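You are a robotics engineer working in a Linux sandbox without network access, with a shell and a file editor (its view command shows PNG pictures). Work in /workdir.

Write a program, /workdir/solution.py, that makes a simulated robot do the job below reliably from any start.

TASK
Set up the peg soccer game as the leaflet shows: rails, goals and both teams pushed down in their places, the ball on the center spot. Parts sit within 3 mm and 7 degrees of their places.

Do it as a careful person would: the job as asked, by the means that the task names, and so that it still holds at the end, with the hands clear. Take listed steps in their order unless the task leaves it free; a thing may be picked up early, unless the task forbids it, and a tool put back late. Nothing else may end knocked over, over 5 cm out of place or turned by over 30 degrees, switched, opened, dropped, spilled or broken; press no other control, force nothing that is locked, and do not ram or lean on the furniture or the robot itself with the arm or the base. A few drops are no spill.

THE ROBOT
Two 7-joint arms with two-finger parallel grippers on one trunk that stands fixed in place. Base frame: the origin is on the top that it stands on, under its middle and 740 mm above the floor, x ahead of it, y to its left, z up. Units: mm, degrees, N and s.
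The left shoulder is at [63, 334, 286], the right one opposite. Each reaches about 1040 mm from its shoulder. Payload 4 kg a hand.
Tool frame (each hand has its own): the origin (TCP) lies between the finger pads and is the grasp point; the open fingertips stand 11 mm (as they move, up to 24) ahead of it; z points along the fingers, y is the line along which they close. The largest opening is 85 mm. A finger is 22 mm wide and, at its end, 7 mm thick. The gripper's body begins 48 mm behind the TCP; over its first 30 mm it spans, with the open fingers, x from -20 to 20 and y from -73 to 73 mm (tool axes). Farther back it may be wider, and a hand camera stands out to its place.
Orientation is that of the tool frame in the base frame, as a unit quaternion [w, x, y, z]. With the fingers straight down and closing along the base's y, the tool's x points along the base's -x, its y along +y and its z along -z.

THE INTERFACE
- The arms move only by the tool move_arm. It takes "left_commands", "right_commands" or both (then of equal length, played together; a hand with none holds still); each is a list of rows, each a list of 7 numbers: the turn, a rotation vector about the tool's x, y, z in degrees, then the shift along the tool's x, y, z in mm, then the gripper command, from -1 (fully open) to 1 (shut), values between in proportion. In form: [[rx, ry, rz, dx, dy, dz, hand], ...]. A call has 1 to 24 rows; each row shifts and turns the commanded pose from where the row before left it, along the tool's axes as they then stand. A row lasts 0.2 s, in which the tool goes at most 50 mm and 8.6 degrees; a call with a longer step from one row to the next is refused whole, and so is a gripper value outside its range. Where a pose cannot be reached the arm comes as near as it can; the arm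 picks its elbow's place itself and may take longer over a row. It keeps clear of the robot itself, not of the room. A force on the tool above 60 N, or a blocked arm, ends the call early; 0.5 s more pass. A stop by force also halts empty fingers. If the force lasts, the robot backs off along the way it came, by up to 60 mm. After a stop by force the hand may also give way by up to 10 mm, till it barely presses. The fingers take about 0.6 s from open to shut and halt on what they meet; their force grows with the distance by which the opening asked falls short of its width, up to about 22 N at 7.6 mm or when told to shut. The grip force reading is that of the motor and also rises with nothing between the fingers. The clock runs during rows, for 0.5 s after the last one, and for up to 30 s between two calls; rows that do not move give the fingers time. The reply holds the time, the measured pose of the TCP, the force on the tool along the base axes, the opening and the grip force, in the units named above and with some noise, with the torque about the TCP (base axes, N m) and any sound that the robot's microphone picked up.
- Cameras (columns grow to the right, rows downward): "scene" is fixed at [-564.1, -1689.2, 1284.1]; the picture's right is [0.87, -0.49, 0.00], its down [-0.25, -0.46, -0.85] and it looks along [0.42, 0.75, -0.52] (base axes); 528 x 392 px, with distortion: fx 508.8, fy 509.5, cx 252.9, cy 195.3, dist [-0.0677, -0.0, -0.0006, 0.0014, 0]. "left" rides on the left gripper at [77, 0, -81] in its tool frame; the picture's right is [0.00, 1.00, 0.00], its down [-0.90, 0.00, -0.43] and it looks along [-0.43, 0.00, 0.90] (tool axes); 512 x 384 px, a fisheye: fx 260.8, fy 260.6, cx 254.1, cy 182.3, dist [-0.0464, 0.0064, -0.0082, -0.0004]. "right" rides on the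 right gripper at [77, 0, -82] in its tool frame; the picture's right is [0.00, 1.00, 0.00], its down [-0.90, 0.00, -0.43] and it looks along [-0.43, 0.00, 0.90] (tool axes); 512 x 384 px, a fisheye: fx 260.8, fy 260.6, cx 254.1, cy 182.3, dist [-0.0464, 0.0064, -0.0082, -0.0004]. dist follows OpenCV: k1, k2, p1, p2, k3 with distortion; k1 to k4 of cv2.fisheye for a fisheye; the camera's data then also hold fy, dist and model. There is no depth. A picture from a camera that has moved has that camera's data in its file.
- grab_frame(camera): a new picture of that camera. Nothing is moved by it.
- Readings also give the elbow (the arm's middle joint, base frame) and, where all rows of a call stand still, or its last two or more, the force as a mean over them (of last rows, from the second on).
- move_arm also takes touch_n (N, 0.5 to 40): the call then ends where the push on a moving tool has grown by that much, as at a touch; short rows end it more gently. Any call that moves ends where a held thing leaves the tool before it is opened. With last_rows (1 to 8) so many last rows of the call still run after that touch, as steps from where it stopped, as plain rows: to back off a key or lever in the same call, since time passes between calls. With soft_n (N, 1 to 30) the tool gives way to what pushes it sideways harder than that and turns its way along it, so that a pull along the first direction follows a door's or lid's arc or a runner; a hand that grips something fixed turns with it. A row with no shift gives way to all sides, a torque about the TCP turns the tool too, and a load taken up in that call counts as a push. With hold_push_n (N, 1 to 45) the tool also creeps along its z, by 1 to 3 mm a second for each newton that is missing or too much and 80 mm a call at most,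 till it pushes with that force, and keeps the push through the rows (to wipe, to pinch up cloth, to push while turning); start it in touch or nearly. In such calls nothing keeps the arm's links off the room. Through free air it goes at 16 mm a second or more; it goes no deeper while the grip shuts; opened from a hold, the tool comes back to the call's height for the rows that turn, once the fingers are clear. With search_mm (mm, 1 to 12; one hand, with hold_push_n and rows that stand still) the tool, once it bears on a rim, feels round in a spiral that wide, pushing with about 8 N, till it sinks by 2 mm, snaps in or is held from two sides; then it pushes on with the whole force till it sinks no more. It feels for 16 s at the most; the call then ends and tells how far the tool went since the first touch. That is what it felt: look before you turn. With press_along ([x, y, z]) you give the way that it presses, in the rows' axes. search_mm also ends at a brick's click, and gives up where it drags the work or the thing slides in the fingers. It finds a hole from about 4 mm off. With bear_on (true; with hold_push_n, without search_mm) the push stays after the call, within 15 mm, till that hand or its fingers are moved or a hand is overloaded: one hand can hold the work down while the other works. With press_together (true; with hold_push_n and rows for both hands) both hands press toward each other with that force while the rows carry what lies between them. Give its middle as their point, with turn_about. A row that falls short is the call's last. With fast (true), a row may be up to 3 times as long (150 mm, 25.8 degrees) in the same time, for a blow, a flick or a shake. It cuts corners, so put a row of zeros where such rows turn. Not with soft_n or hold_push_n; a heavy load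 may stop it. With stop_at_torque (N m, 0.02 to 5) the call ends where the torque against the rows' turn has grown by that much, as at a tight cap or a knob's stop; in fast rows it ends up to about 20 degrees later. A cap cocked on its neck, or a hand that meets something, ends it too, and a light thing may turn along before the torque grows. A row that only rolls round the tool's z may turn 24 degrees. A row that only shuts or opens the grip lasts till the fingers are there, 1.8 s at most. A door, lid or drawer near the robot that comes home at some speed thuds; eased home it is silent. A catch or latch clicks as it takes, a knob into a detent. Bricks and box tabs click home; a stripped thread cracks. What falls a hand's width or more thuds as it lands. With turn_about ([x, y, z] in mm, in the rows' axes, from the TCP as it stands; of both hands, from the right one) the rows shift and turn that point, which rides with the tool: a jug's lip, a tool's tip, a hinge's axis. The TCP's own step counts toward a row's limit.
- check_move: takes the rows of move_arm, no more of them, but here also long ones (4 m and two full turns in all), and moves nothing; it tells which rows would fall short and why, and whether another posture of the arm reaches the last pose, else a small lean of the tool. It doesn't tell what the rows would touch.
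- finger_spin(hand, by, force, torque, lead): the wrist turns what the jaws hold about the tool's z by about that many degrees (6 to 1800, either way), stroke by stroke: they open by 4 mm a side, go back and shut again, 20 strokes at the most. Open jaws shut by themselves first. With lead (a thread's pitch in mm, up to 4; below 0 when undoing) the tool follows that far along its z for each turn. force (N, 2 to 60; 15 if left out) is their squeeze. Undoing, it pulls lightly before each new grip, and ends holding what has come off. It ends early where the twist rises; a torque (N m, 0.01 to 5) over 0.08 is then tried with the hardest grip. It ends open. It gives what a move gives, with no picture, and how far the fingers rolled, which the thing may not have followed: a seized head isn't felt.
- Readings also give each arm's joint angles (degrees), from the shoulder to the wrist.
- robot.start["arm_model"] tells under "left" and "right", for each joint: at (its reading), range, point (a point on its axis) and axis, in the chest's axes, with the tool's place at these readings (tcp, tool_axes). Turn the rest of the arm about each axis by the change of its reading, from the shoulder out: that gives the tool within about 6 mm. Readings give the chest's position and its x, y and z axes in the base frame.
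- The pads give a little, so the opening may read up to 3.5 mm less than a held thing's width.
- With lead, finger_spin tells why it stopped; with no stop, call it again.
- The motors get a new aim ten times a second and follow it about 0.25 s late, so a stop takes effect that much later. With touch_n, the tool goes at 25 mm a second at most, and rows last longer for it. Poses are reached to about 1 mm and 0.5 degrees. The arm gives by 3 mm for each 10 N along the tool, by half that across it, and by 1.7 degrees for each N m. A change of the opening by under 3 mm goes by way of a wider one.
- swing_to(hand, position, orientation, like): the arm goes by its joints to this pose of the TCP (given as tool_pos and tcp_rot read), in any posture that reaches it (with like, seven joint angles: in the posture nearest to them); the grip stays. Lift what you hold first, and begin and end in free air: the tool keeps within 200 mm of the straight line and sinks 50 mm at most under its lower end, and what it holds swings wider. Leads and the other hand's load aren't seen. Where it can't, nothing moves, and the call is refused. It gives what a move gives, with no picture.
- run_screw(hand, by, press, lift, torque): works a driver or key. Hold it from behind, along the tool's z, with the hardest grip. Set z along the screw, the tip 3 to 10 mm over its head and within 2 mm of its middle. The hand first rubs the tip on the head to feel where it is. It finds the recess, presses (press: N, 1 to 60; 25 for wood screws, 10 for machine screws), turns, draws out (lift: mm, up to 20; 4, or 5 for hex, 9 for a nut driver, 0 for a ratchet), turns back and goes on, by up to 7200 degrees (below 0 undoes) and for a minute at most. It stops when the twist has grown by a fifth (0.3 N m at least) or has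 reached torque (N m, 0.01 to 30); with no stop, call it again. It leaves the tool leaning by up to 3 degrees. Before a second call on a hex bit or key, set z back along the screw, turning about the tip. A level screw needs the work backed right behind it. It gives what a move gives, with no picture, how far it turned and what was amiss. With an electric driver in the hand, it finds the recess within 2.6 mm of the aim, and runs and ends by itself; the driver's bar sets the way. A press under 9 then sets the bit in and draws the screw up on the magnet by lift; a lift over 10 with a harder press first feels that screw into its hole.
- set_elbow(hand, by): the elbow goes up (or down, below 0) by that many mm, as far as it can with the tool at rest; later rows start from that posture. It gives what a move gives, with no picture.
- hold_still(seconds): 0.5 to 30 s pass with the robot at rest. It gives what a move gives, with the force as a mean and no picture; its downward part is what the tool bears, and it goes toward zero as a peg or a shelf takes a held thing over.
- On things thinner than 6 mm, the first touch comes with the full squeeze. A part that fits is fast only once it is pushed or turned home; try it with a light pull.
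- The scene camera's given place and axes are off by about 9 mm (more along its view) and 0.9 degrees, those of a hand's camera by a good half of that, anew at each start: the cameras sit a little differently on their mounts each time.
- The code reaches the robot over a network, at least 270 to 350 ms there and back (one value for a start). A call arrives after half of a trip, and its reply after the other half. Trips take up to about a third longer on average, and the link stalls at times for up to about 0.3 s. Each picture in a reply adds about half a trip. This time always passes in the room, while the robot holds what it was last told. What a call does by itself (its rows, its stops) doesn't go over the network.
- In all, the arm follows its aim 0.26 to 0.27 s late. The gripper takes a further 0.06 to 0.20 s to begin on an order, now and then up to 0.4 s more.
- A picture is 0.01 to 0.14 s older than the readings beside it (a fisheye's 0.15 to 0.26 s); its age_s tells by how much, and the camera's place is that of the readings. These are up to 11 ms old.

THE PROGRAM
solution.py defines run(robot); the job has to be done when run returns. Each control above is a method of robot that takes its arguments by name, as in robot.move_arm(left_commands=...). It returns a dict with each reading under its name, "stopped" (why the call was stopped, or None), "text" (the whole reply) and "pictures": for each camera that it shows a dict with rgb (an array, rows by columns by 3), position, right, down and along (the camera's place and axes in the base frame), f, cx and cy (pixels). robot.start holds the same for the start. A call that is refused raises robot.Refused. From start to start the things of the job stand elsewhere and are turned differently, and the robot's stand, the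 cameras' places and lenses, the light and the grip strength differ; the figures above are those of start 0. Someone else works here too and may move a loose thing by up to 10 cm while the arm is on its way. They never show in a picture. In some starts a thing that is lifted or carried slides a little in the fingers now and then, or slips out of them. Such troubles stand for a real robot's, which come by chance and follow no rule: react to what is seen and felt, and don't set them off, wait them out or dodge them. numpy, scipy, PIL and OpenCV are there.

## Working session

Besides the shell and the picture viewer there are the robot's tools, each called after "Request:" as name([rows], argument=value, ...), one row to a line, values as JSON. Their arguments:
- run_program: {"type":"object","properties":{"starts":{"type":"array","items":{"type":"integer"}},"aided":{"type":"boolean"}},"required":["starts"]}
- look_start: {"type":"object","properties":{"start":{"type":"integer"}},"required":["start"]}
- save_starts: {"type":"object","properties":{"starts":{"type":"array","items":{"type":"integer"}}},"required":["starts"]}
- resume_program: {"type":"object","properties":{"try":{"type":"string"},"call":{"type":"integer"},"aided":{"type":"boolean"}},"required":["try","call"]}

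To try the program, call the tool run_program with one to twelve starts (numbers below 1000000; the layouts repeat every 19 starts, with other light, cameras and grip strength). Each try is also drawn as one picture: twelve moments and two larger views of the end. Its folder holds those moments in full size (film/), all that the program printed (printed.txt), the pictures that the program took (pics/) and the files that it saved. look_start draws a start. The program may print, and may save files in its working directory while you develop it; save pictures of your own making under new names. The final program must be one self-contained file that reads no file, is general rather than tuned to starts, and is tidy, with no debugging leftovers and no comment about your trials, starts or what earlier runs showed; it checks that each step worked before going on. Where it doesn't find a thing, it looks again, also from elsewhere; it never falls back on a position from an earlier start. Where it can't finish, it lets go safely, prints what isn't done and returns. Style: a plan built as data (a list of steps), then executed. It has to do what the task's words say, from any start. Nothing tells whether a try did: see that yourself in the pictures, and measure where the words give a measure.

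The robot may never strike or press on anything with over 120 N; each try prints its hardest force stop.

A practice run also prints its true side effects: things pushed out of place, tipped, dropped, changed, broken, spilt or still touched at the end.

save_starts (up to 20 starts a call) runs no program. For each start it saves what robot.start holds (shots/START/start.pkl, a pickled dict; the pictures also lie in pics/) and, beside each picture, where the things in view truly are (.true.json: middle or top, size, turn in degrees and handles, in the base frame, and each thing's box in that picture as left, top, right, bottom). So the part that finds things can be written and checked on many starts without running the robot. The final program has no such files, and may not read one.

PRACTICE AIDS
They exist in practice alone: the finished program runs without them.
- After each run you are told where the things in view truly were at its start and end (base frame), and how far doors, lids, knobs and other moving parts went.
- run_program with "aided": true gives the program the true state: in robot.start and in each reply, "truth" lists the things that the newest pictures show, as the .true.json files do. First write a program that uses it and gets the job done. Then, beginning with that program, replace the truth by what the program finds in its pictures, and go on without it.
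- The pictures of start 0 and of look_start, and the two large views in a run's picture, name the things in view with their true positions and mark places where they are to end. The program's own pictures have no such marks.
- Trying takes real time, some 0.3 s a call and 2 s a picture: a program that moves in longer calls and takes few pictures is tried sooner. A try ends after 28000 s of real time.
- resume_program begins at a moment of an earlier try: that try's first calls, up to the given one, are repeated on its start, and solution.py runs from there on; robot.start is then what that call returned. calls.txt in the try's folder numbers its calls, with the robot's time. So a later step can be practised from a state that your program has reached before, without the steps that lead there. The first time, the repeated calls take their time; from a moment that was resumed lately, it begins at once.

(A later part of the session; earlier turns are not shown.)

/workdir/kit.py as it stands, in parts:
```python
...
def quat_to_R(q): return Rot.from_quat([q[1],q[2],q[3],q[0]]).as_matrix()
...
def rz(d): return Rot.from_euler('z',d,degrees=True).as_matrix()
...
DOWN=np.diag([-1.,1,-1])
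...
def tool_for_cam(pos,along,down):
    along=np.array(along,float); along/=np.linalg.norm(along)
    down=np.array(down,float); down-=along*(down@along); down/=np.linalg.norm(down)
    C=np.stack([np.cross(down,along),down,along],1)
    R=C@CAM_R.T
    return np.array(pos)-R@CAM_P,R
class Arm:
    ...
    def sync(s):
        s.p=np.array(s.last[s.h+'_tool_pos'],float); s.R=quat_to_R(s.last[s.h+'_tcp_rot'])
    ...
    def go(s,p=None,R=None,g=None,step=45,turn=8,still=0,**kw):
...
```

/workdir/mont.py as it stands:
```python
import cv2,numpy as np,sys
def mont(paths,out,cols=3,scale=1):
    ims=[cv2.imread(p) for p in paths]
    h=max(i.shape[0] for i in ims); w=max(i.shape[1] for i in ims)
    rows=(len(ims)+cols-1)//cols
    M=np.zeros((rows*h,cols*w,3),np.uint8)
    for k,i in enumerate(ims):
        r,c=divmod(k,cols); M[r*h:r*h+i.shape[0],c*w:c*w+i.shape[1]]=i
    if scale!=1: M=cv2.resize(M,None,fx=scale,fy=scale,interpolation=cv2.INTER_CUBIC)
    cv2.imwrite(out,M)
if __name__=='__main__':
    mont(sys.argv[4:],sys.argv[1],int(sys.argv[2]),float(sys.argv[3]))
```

View /workdir/v/m1.png

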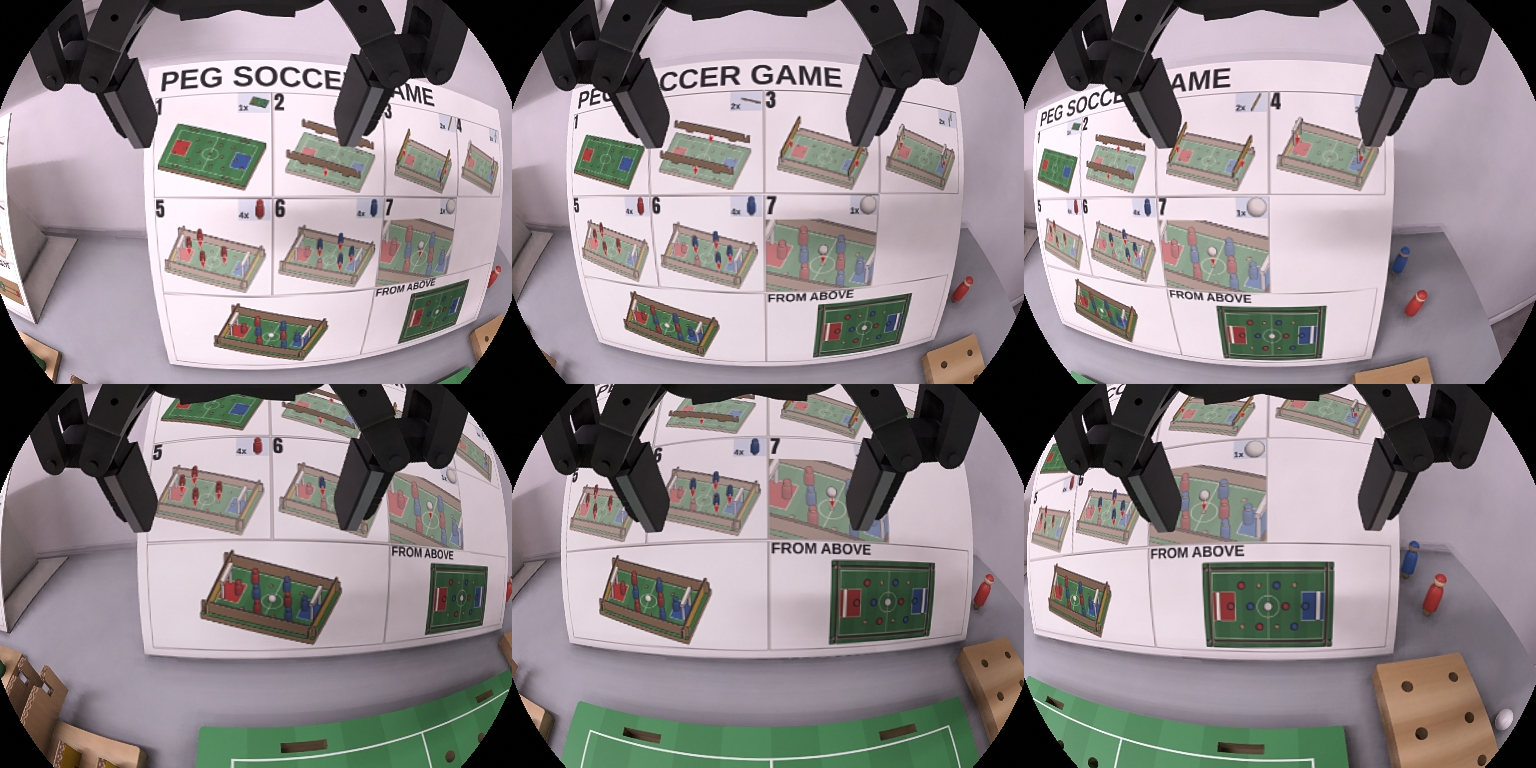

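```bash
cd /workdir; cat > cam.py <<'E'
import numpy as np, cv2, json
class Cam:
    def __init__(s,d,rgb=None):
        s.rgb=d.get('rgb') if rgb is None else rgb
        s.p=np.array(d['position'],float)
        R=np.stack([d['right'],d['down'],d['along']],1).astype(float)
        u,_,vt=np.linalg.svd(R); s.R=u@vt
        s.f=np.array([d['f'],d.get('fy',d['f'])]); s.c=np.array([d['cx'],d['cy']]); s.k=np.array(d['dist'],float); s.fish=d['model']=='fisheye'
    def project(s,P):
        q=(np.asarray(P,float)-s.p)@s.R
        if s.fish:
            r=np.hypot(q[...,0],q[...,1])+1e-9; th=np.arctan2(r,q[...,2]); t2=th*th; k=s.k
            d=th*(1+t2*(k[0]+t2*(k[1]+t2*(k[2]+t2*k[3]))))
            d=np.where(th>1.35,9,d)
            return q[...,:2]*(d/r)[...,None]*s.f+s.c
        x=q[...,0]/q[...,2];y=q[...,1]/q[...,2];r2=x*x+y*y;k=s.k
        g=1+k[0]*r2+k[1]*r2**2+k[4]*r2**3
        return np.stack([x*g+2*k[2]*x*y+k[3]*(r2+2*x*x),y*g+k[2]*(r2+2*y*y)+2*k[3]*x*y],-1)*s.f+s.c
    def rays(s,uv):
        m=(np.asarray(uv,float)-s.c)/s.f; d=np.linalg.norm(m,axis=-1)+1e-12; th=d.copy(); k=s.k
        for _ in range(8):
            t2=th*th; th=d/(1+t2*(k[0]+t2*(k[1]+t2*(k[2]+t2*k[3]))))
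        return np.concatenate([m*(np.sin(th)/d)[...,None],np.cos(th)[...,None]],-1)@s.R.T
    def on_z(s,uv,z):
        r=s.rays(uv); return s.p+r*((z-s.p[2])/r[...,2])[...,None]
    def ortho(s,o,u,v,nu,nv):
        P=np.array(o)+np.arange(nu)[None,:,None]*np.array(u)+np.arange(nv)[:,None,None]*np.array(v)
        uv=s.project(P).astype(np.float32)
        return cv2.remap(s.rgb,uv[...,0],uv[...,1],cv2.INTER_CUBIC)
def load(base):
    return Cam(json.load(open(base+'.json')),cv2.imread(base+'.png')[...,::-1].copy())
def save(p,im): cv2.imwrite(p,np.ascontiguousarray(im[...,::-1]) if im.ndim==3 else im)
E
python3 - <<'E'
from cam import *
c=load('runs/003_start0/pics/011_left')
up=np.array([150,0,265.]); up/=np.linalg.norm(up)
out=[]
for n in ['011','004']:
  c=load(f'runs/003_start0/pics/{n}_left')
  o=np.array([532.5,215,0])+up*320
  out.append(c.ortho(o,[0,-.5,0],-up*.5,880,660))
save('v/m1.png',np.hstack(out))
import pickle,glob
tiles=[]
for s in range(19):
    lf=None
    for cn in ['scene','left','right']:
        for t in json.load(open(f'shots/{s}/pics/000_{cn}.true.json'))['things']:
            if 'leaflet' in t['name'] and 'soccer' in t['name']: lf=t
    cen={9:[579,-355],12:[629,-55]}.get(s,[629,-5]) if lf is None else lf['centre']
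    c=load(f'shots/{s}/pics/000_left')
    o=np.array([cen[0]-96.5,cen[1]-20,0])+up*110
    im=c.ortho(o,[0,-.5,0],-up*.5,360,220)
    cv2.putText(im,str(s),(5,20),0,.7,(255,0,0),2); tiles.append(im)
tiles.append(np.zeros_like(im))
save('v/m2.png',np.vstack([np.hstack(tiles[i:i+4]) for i in range(0,20,4)]))
E
```

```text
(no output)
```

View /workdir/v/m1.png

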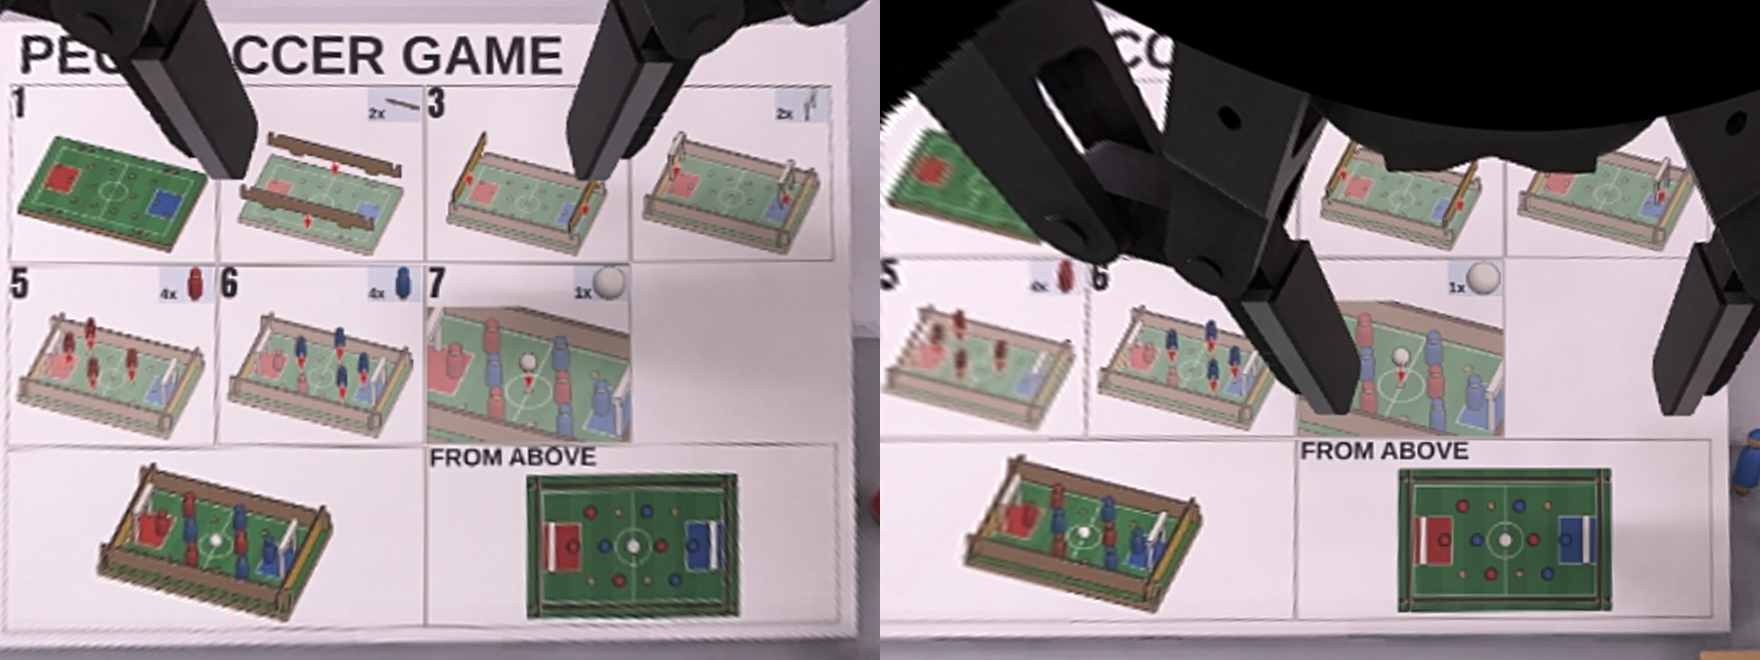

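View /workdir/v/m2.png

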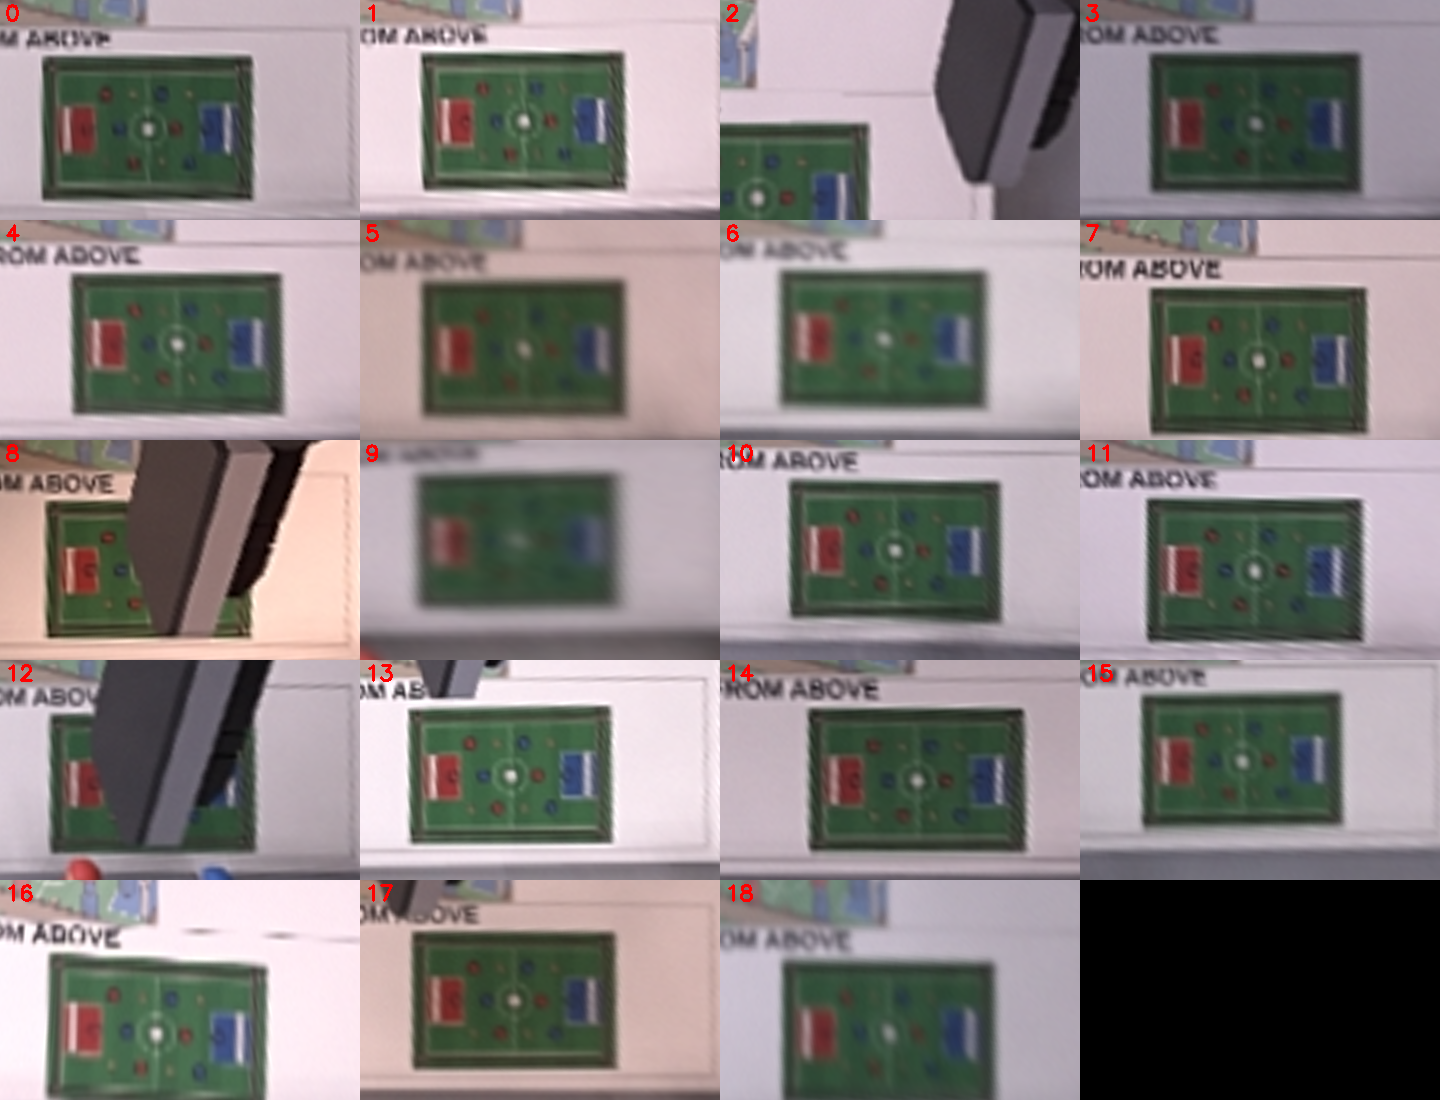

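```bash
cd /workdir; cat > solution.py <<'E'
import sys; sys.path.insert(0,'/workdir')
from kit import *
def P(r,h='left',tag=''):
    R=quat_to_R(r[h+'_tcp_rot'])
    print(tag,r['t'],r[h+'_tool_pos'],r[h+'_tcp_rot'],r[h+'_force'],r[h+'_gripper_width'],r['stopped'])
def run(robot):
    L=Arm(robot,'left'); Rr=Arm(robot,'right')
    def shot(a,p,R,tag=''):
        a.sync()
        r=a.go(p,R); P(r,a.h,tag+str(np.round(p,1)))
        r=robot.hold_still(seconds=0.5); P(r,a.h,' hold'); a.last=r
        r=robot.grab_frame(camera=a.h); print('  cam',r['pictures'][a.h]['position'],r['pictures'][a.h]['along'])
    shot(L,[400,0,200],DOWN)
    r=L.go(); P(r,'left','zero row')
    r=L.go(); P(r,'left','zero row')
    r=L.go([402,0,200]); P(r,'left','+2')
    r=L.go([404,0,200]); P(r,'left','+2')
    r=L.go([404.5,0,200]); P(r,'left','+.5')
    r=L.go([405,0,200]); P(r,'left','+.5')
    r=L.go([404,0,200]); P(r,'left','-1')
    r=L.go([403,0,200]); P(r,'left','-1')
    r=L.go([403,1,200]); P(r,'left','y+1')
    r=L.go([403,0,200]); P(r,'left','y-1')
    for y in (0,-80,80):
        shot(L,*tool_for_cam([350,y,170],[0,0,-1],[1,0,0]))
    shot(L,[380,250,150],DOWN)
    shot(L,[330,250,110],DOWN)
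    shot(L,[330,250,150],rz(90)@DOWN)
    shot(L,*tool_for_cam([330,90,150],[0,.7,-.7],[0,1,0]))
    shot(L,*tool_for_cam([420,110,130],[0,.8,-.6],[0,1,0]))
    shot(L,*tool_for_cam([240,110,130],[0,.8,-.6],[0,1,0]))
    shot(L,[330,250,250],rz(0)@DOWN)
    shot(Rr,[400,-250,200],DOWN)
    shot(Rr,[334,-341,110],DOWN)
    shot(Rr,*tool_for_cam([290,-380,170],[0,.7,-.7],[0,1,0]))
    shot(Rr,*tool_for_cam([334,-450,90],[0,.8,-.5],[0,1,0]))
E
```

```text
(no output)
```

Request:
run_program(starts=[0])

```text
start 0: the program ran to its end; ended at 70 s after 55 calls; force stops 0; side effects: none; picture: runs/004_start0/film.png
truly, at the start (base frame, mm): long rail middle [326.0, 268.0, 27.0], turned -1.0 degrees; end rail middle [325.0, 200.0, 20.0], turned -1.0 degrees; white goal middle [290.0, -259.0, 40.0], turned -90.0 degrees; red peg player middle [334.0, -341.0, 27.0], turned -130.0 degrees; red peg player middle [586.0, -279.0, 27.0], turned 138.0 degrees; red peg player middle [223.0, -309.0, 27.0], turned -10.0 degrees; long rail middle [327.0, 302.0, 27.0], turned -1.0 degrees; end rail middle [325.0, 234.0, 20.0], turned -1.0 degrees; white goal middle [290.0, -211.0, 40.0], turned -90.0 degrees; blue peg player middle [168.0, 62.0, 27.0], turned 178.0 degrees; blue peg player middle [41.0, -157.0, 27.0], turned 93.0 degrees; blue peg player middle [220.0, -48.0, 27.0], turned -56.0 degrees; blue peg player middle [658.0, -281.0, 27.0], turned 82.0 degrees; white wooden ball middle [432.0, -306.0, 10.0], turned 159.0 degrees; peg soccer leaflet middle [629.0, -5.0, 133.0], turned -90.0 degrees; soccer pitch middle [365.0, -5.0, 9.0], turned -90.0 degrees
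truly, at the end (base frame, mm): long rail middle [326.0, 268.0, 27.0], turned -1.0 degrees; end rail middle [325.0, 200.0, 20.0], turned -1.0 degrees; white goal middle [290.0, -259.0, 40.0], turned -90.0 degrees; red peg player middle [334.0, -341.0, 27.0], turned -130.0 degrees; red peg player middle [586.0, -279.0, 27.0], turned 138.0 degrees; red peg player middle [122.0, -38.0, 27.0], turned -147.0 degrees; red peg player middle [223.0, -309.0, 27.0], turned -10.0 degrees; long rail middle [327.0, 302.0, 27.0], turned -1.0 degrees; end rail middle [325.0, 234.0, 20.0], turned -1.0 degrees; white goal middle [290.0, -211.0, 40.0], turned -90.0 degrees; blue peg player middle [168.0, 62.0, 27.0], turned 178.0 degrees; blue peg player middle [41.0, -157.0, 27.0], turned 93.0 degrees; blue peg player middle [220.0, -48.0, 27.0], turned -56.0 degrees; blue peg player middle [658.0, -281.0, 27.0], turned 82.0 degrees; white wooden ball middle [432.0, -306.0, 10.0], turned 159.0 degrees; team stand middle [365.0, -235.0, 8.0], turned -90.0 degrees
.1, 0.5, 0.1] 85.3 None
  cam [304.5 252.2 228.2] [ 0.4295  0.0011 -0.9031]
[330 250 110] 30.9 [333.9, 249.2, 112.4] [-0.001, 0.002, 1.0, 0.0] [-0.1, 0.5, 0.0] 85.3 None
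 hold 32.2 [333.8, 249.2, 112.3] [-0.001, 0.002, 1.0, 0.0] [0.3, 0.1, 0.2] 85.3 None
  cam [257.1 250.8 193.7] [ 0.4302 -0.0026 -0.9027]
[330 250 150] 36.0 [329.1, 250.0, 151.1] [0.002, -0.706, 0.708, -0.001] [0.7, 0.1, -0.1] 85.3 None
 hold 37.3 [328.9, 250.0, 150.7] [0.001, -0.705, 0.709, 0.0] [0.3, 0.7, -0.6] 85.3 None
  cam [328.4 174.2 232.1] [ 0.0052  0.4312 -0.9023]
[330.  189.6  99.4] 39.2 [330.9, 191.5, 97.3] [-0.12, 0.699, -0.695, -0.118] [0.0, 0.1, 0.4] 85.3 None
 hold 40.5 [330.7, 191.8, 97.7] [-0.119, 0.699, -0.695, -0.117] [0.5, -0.2, -0.3] 85.3 None
  cam [331.   94.1 149.3] [-0.0009  0.702  -0.7122]
[420.  215.8  93.9] 42.6 [421.7, 215.3, 94.5] [-0.169, 0.687, -0.686, -0.171] [-0.1, -1.2, -0.2] 85.3 None
 hold 43.9 [421.4, 215.2, 94.8] [-0.17, 0.687, -0.686, -0.169] [0.4, 0.2, -0.7] 85.3 None
  cam [421.6 110.8 130.6] [ 0.0013  0.8013 -0.5983]
[240.  215.8  93.9] 46.2 [238.1, 213.6, 95.4] [0.169, -0.686, 0.688, 0.168] [-0.3, -0.1, -0.2] 85.3 None
 hold 47.5 [238.7, 213.8, 95.6] [0.167, -0.686, 0.687, 0.17] [-0.7, 0.1, -0.2] 85.3 None
  cam [238.8 109.2 132.1] [-0.0008  0.7987 -0.6018]
[330 250 250] 51.5 [327.6, 250.3, 249.8] [0.002, 0.001, 1.0, 0.001] [-0.3, -0.5, 0.2] 85.3 None
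 hold 52.8 [327.6, 250.1, 249.8] [0.002, 0.001, 1.0, 0.001] [-0.4, 0.9, -1.4] 85.3 None
  cam [250.2 251.9 331.1] [ 0.435  -0.0012 -0.9003]
[ 400 -250  200] 55.4 [397.6, -250.6, 201.1] [0.0, 0.0, 1.0, -0.002] [0.3, 0.1, 0.1] 84.9 None
 hold 56.7 [397.7, -251.1, 201.1] [0.0, 0.0, 1.0, 0.0] [0.1, 0.0, 0.4] 84.9 None
  cam [ 321.6 -251.6  281.7] [ 0.4312 -0.0014 -0.9022]
[ 334 -341  110] 59.6 [338.5, -342.6, 109.1] [0.0, 0.0, 1.0, 0.0] [0.4, 0.6, 0.7] 84.9 None
 hold 60.9 [338.4, -342.5, 109.1] [0.0, 0.0, 1.0, 0.0] [-1.2, 0.7, -0.9] 84.9 None
  cam [ 262.1 -343.1  189.5] [ 0.431  -0.0015 -0.9023]
[ 290.  -280.4  119.4] 64.7 [289.4, -278.2, 119.0] [-0.12, 0.697, -0.697, -0.121] [-0.2, 0.8, -0.4] 84.9 None
 hold 66.0 [290.3, -278.7, 118.8] [0.121, -0.696, 0.697, 0.12] [0.6, -0.3, -0.7] 84.9 None
  cam [ 290.5 -379.   169. ] [ 0.0019  0.7077 -0.7065]
[ 334.  -341.5   63. ] 68.0 [332.9, -344.1, 62.4] [-0.195, 0.681, -0.677, -0.199] [-0.7, 0.6, -0.6] 84.9 None
 hold 69.3 [333.2, -344.5, 63.1] [-0.195, 0.681, -0.678, -0.197] [-0.1, -0.5, -0.1] 84.9 None
  cam [ 334.5 -453.6   90.2] [-0.0033  0.8444 -0.5356]
```

```bash
cd /workdir; head -30 runs/004_start0/printed.txt; python3 mont.py v/m1.png 3 1.2 $(ls runs/004_start0/pics/*.png | grep -v 000_ | head -9);  python3 mont.py v/m2.png 3 1.2 $(ls runs/004_start0/pics/*.png | grep -v 000_ | tail -6); ls runs/004_start0/pics/*.png
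```

```text
[400   0 200] 1.8 [401.0, 1.0, 201.6] [0.002, 0.0, 1.0, 0.0] [-0.3, -0.7, 0.4] 85.3 None
 hold 3.1 [401.0, 1.1, 201.6] [0.0, 0.0, 1.0, 0.0] [0.1, -0.1, -0.6] 85.3 None
  cam [324.4   2.8 283.2] [ 0.431  -0.0015 -0.9023]
zero row 4.6 [401.0, 1.1, 201.7] [0.0, 0.0, 1.0, 0.0] [0.0, 0.0, 0.5] 85.3 None
zero row 5.7 [401.0, 1.0, 201.7] [0.0, 0.0, 1.0, 0.0] [-0.3, -0.2, 0.3] 85.3 None
+2 6.7 [403.1, 0.3, 201.7] [0.0, 0.0, 1.0, 0.0] [-0.4, -0.2, 0.6] 85.3 None
+2 7.7 [404.9, 0.7, 200.6] [0.0, 0.0, 1.0, 0.0] [0.9, -0.1, 0.2] 85.3 None
+.5 8.8 [404.8, 0.6, 200.7] [0.0, 0.0, 1.0, 0.0] [-0.3, 0.1, 0.1] 85.3 None
+.5 9.8 [404.8, 0.6, 200.7] [0.0, 0.0, 1.0, 0.0] [0.5, 0.1, 0.0] 85.3 None
-1 10.8 [404.2, -0.3, 200.6] [0.0, 0.0, 1.0, 0.0] [0.0, 0.6, 0.5] 85.3 None
-1 11.9 [403.4, 0.3, 200.5] [0.0, 0.0, 1.0, 0.0] [0.5, -0.8, -0.4] 85.3 None
y+1 12.9 [403.0, 1.9, 200.6] [0.0, 0.0, 1.0, 0.0] [0.4, -0.9, -0.3] 85.3 None
y-1 14.0 [402.9, 1.8, 200.6] [0.0, 0.0, 1.0, 0.0] [-0.5, 0.3, 0.0] 85.3 None
[384.6   0.   63.7] 15.6 [385.0, -2.2, 64.6] [-0.22, -0.002, 0.976, 0.001] [0.3, 0.0, 0.8] 85.3 None
 hold 16.9 [384.5, -1.2, 64.5] [-0.22, 0.0, 0.976, 0.0] [-0.1, -0.1, 0.1] 85.3 None
  cam [3.498e+02 2.000e-01 1.710e+02] [ 0.0032 -0.0015 -1.    ]
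[384.6 -80.   63.7] 19.4 [383.6, -78.3, 64.1] [-0.22, 0.0, 0.976, 0.0] [0.0, 0.9, -0.1] 85.3 None
 hold 20.7 [383.6, -78.2, 64.1] [-0.22, 0.0, 0.976, 0.0] [-0.1, -0.3, -0.6] 85.3 None
  cam [349.  -76.5 170.6] [ 0.0028 -0.0014 -1.    ]
[384.6  80.   63.7] 23.6 [383.0, 78.2, 61.5] [-0.223, -0.001, 0.975, 0.001] [-1.4, -0.3, 0.2] 85.3 None
 hold 24.9 [382.9, 78.1, 61.9] [-0.222, 0.0, 0.975, 0.001] [0.1, 0.0, -0.3] 85.3 None
  cam [349.2  79.6 168.8] [-0.0039  0.     -1.    ]
[380 250 150] 27.2 [380.9, 251.7, 146.7] [0.0, -0.003, 1.0, -0.002] [0.6, -0.1, -0.3] 85.3 None
 hold 28.5 [381.5, 250.6, 146.8] [-0.001, -0.003, 1.0, 0.0] [-0.1, 0.5, 0.1] 85.3 None
  cam [304.5 252.2 228.2] [ 0.4295  0.0011 -0.9031]
[330 250 110] 30.9 [333.9, 249.2, 112.4] [-0.001, 0.002, 1.0, 0.0] [-0.1, 0.5, 0.0] 85.3 None
 hold 32.2 [333.8, 249.2, 112.3] [-0.001, 0.002, 1.0, 0.0] [0.3, 0.1, 0.2] 85.3 None
  cam [257.1 250.8 193.7] [ 0.4302 -0.0026 -0.9027]
[330 250 150] 36.0 [329.1, 250.0, 151.1] [0.002, -0.706, 0.708, -0.001] [0.7, 0.1, -0.1] 85.3 None
 hold 37.3 [328.9, 250.0, 150.7] [0.001, -0.705, 0.709, 0.0] [0.3, 0.7, -0.6] 85.3 None
runs/004_start0/pics/000_left.png
runs/004_start0/pics/000_right.png
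runs/004_start0/pics/000_scene.png
runs/004_start0/pics/003_left.png
runs/004_start0/pics/019_left.png
runs/004_start0/pics/022_left.png
runs/004_start0/pics/026_left.png
runs/004_start0/pics/029_left.png
runs/004_start0/pics/033_left.png
runs/004_start0/pics/037_left.png
runs/004_start0/pics/040_left.png
runs/004_start0/pics/044_left.png
runs/004_start0/pics/047_left.png
runs/004_start0/pics/051_left.png
runs/004_start0/pics/055_right.png
runs/004_start0/pics/059_right.png
runs/004_start0/pics/063_right.png
runs/004_start0/pics/066_right.png
```

View /workdir/v/m1.png

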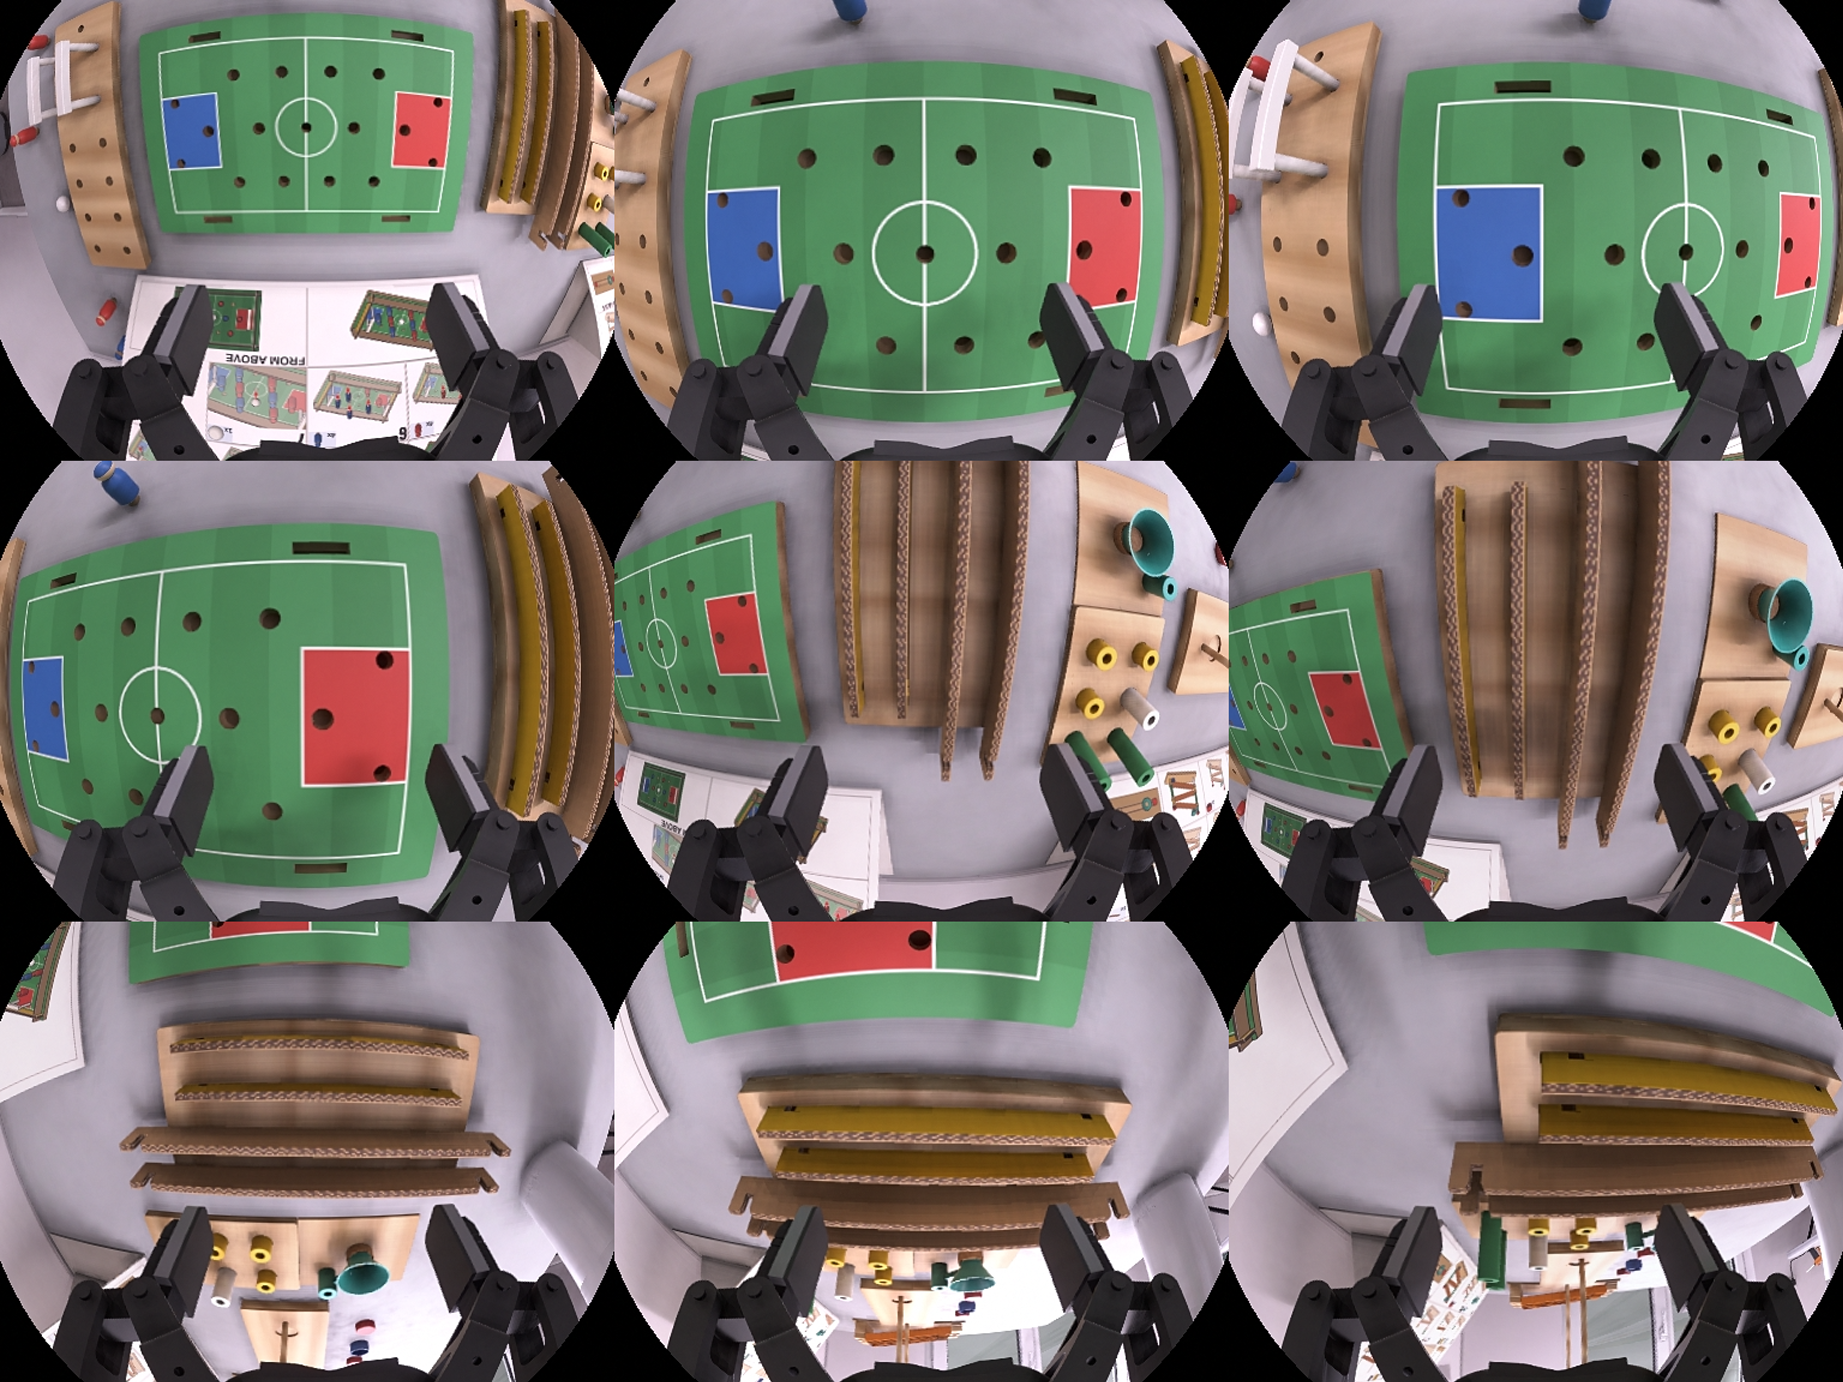

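View /workdir/v/m2.png

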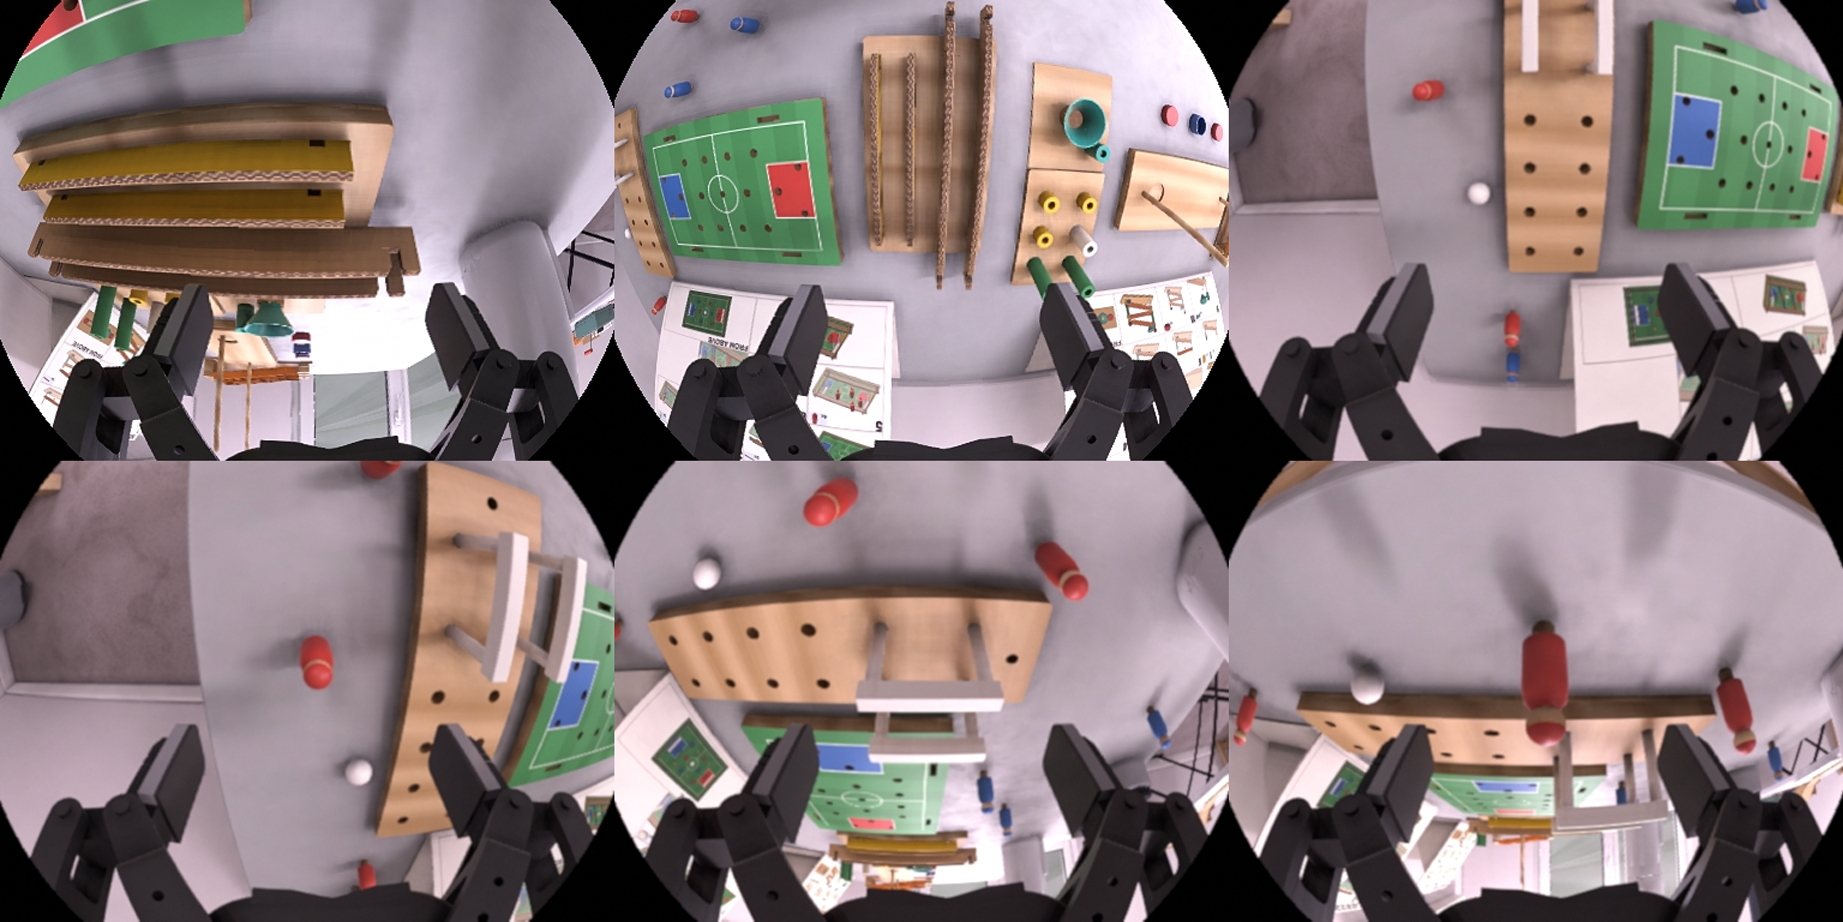

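```bash
cd /workdir; python3 - <<'E'
from cam import *
c=load('runs/004_start0/pics/019_left')
im=c.ortho([365-110,-5-165,18],[0,.2,0],[.2,0,0],1650,1100)
save('v/m1.png',im)
import pickle
for s in range(0,19,3):
    d=pickle.load(open(f'shots/{s}/start.pkl','rb'))
    for h in ['left','right']:
        p=d['pictures'][h]; from kit import quat_to_R
        R=quat_to_R(d[h+'_tcp_rot']); print(s,h,np.round(R.T@(p['position']-np.array(d[h+'_tool_pos'])),2),np.round(R.T@p['along'],4),np.round(R.T@p['right'],4),p['f'],p['fy'],p['cx'],p['cy'],p['dist'],p['rgb'].shape)
E
```

```text
0 left [ 77.    1.5 -81.1] [-0.431  -0.0015  0.9024] [-0.0011  1.      0.0011] 260.8 260.6 254.1 182.3 [-0.0464  0.0064 -0.0082 -0.0004] (384, 512, 3)
0 right [ 76.1  -0.5 -80.7] [-0.4311 -0.0014  0.9023] [-9.0e-04  1.0e+00  1.1e-03] 260.8 260.6 254.1 182.3 [-0.0464  0.0064 -0.0082 -0.0004] (384, 512, 3)
3 left [ 76.2  -1.4 -81.4] [-0.4313  0.0012  0.9022] [ 1.5e-03  1.0e+00 -6.0e-04] 260.8 260.6 254.1 182.3 [-0.0464  0.0064 -0.0082 -0.0004] (384, 512, 3)
3 right [ 77.8    0.36 -80.4 ] [-4.310e-01  5.000e-04  9.024e-01] [-6.e-04  1.e+00 -9.e-04] 260.8 260.6 254.1 182.3 [-0.0464  0.0064 -0.0082 -0.0004] (384, 512, 3)
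6 left [ 76.8    1.14 -81.3 ] [-4.317e-01 -3.000e-04  9.020e-01] [-1.e-04  1.e+00  3.e-04] 260.8 260.6 254.1 182.3 [-0.0464  0.0064 -0.0082 -0.0004] (384, 512, 3)
6 right [ 76.3  -0.6 -80.7] [-4.317e-01  1.000e-04  9.021e-01] [6.e-04 1.e+00 2.e-04] 260.8 260.6 254.1 182.3 [-0.0464  0.0064 -0.0082 -0.0004] (384, 512, 3)
9 left [ 78.2   0.1 -81.5] [-4.301e-01 -5.000e-04  9.027e-01] [-1.e-04  1.e+00  5.e-04] 260.8 260.6 254.1 182.3 [-0.0464  0.0064 -0.0082 -0.0004] (384, 512, 3)
9 right [ 76.4   0.5 -80.6] [-4.301e-01 -8.000e-04  9.028e-01] [-6.e-04  1.e+00  5.e-04] 260.8 260.6 254.1 182.3 [-0.0464  0.0064 -0.0082 -0.0004] (384, 512, 3)
12 left [ 76.5   1.7 -81.2] [-4.313e-01 -2.000e-04  9.022e-01] [0.e+00 1.e+00 2.e-04] 260.8 260.6 254.1 182.3 [-0.0464  0.0064 -0.0082 -0.0004] (384, 512, 3)
12 right [ 76.5  -0.6 -80.4] [-4.317e-01 -2.000e-04  9.020e-01] [2.e-04 1.e+00 3.e-04] 260.8 260.6 254.1 182.3 [-0.0464  0.0064 -0.0082 -0.0004] (384, 512, 3)
15 left [ 75.91  -1.26 -81.5 ] [-4.299e-01  3.000e-04  9.029e-01] [-3.e-04  1.e+00 -4.e-04] 260.8 260.6 254.1 182.3 [-0.0464  0.0064 -0.0082 -0.0004] (384, 512, 3)
15 right [ 77.54   0.1  -80.76] [-4.293e-01  1.000e-04  9.033e-01] [1.e-03 1.e+00 3.e-04] 260.8 260.6 254.1 182.3 [-0.0464  0.0064 -0.0082 -0.0004] (384, 512, 3)
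18 left [ 76.8   1.3 -81.7] [-0.4304  0.0015  0.9026] [-6.0e-04  1.0e+00 -1.9e-03] 260.8 260.6 254.1 182.3 [-0.0464  0.0064 -0.0082 -0.0004] (384, 512, 3)
18 right [ 76.4  -0.8 -80.7] [-0.4307  0.0013  0.9026] [-5.0e-04  1.0e+00 -1.6e-03] 260.8 260.6 254.1 182.3 [-0.0464  0.0064 -0.0082 -0.0004] (384, 512, 3)
```

View /workdir/v/m1.png

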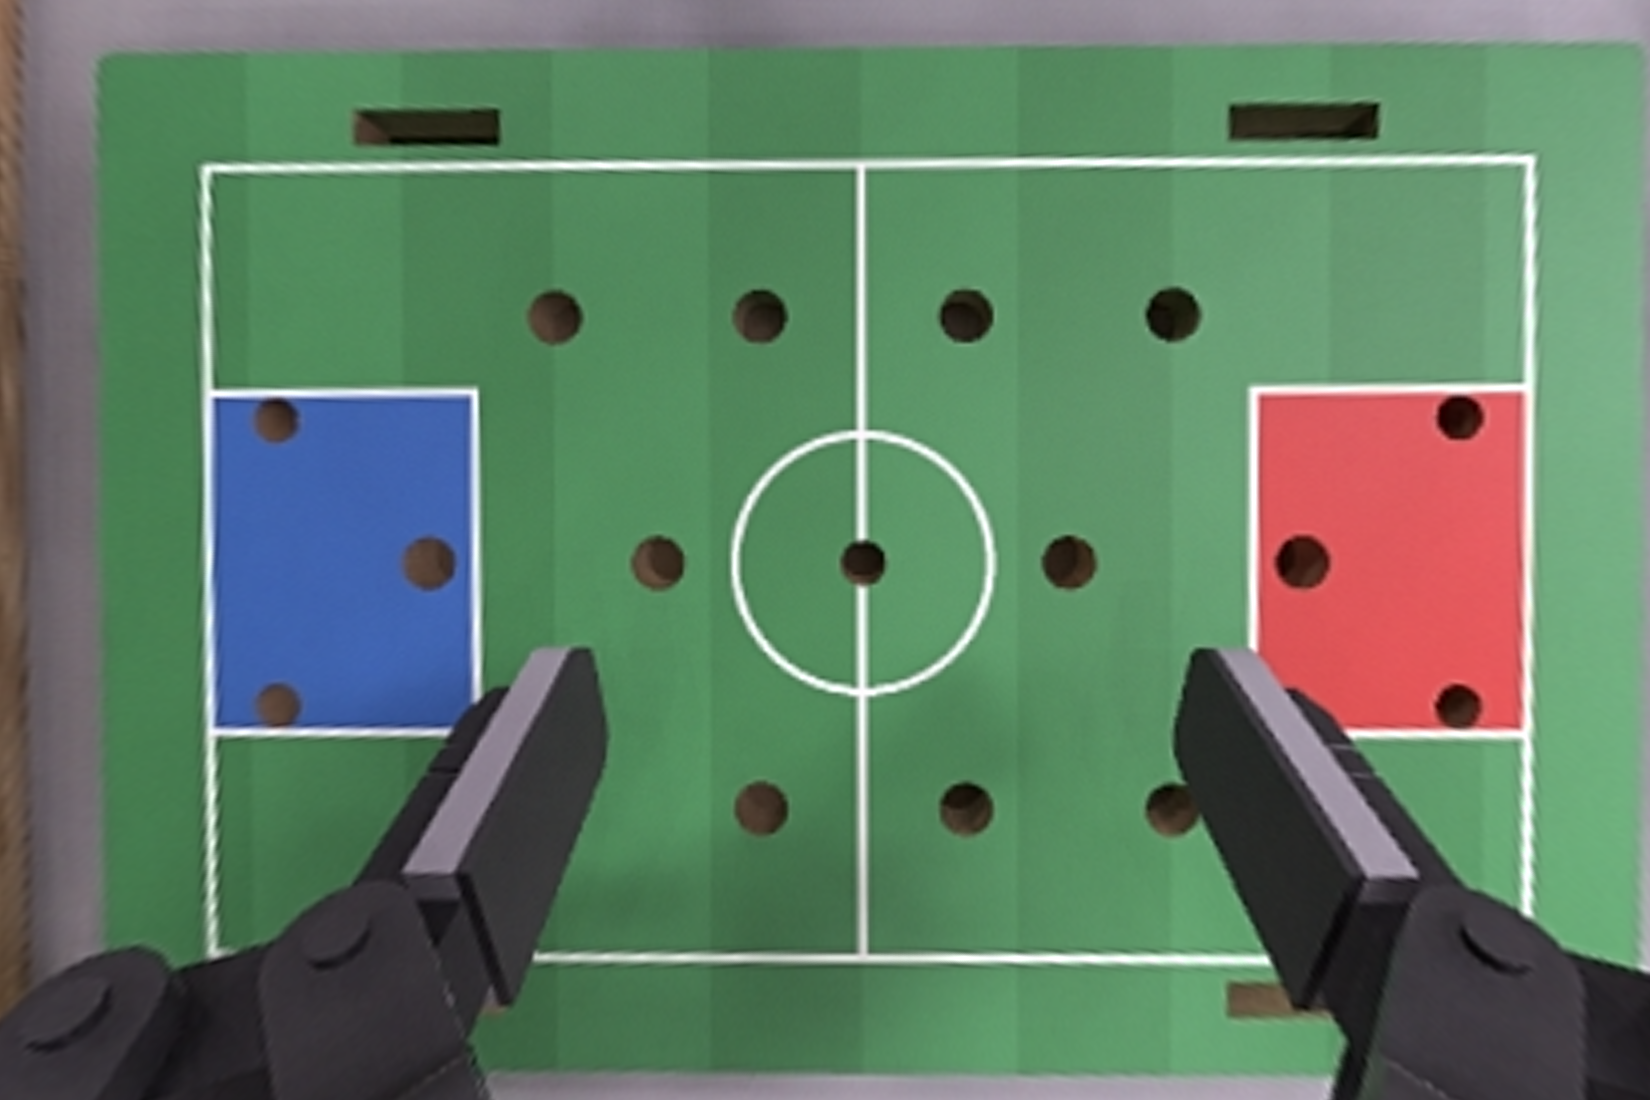

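```bash
cd /workdir; cat > solution.py <<'E'
import sys; sys.path.insert(0,'/workdir')
from kit import *
np.set_printoptions(precision=2,suppress=True,linewidth=200)
def run(robot):
    L=Arm(robot,'left'); rng=np.random.default_rng(0)
    def err(p,R):
        r=L.last; return np.array(r['left_tool_pos'])-p, np.degrees(Rot.from_matrix(quat_to_R(r['left_tcp_rot'])@R.T).as_rotvec())
    print('no sync')
    for i in range(14):
        p=np.array([350,0,120])+rng.uniform(-60,60,3)
        L.go(p,DOWN); print(*err(p,DOWN),L.last['left_joint angles'])
    print('closed loop, sync')
    for i in range(5):
        p=np.array([350,0,120])+rng.uniform(-60,60,3)
        for k in range(5):
            L.sync(); L.go(p,DOWN); print(i,k,*err(p,DOWN))
    print('slow descents')
    for i in range(4):
        p=np.array([350,0,120])+rng.uniform(-60,60,3)
        L.sync(); L.go(p,DOWN); print(i,'a',*err(p,DOWN))
        for k in range(5):
            p=p-[0,0,5]; L.sync(); L.go(p,DOWN,step=2); print(i,k,*err(p,DOWN))
    print('tiny steps')
    p=L.p.copy()
    for k in range(12):
        p=p+[.3,0,0]; L.go(p,DOWN); print(k,*err(p,DOWN))
    print(robot.check_move(left_commands=[[0,0,0,0,-900,0,-1]]))
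    print(robot.check_move(left_commands=[[0,0,0,250,0,0,-1],[0,0,0,100,0,0,-1]]))
    print(robot.check_move(left_commands=[[0,0,-90,0,0,0,-1],[0,0,200,0,0,0,-1]]))
E
```

```text
(no output)
```

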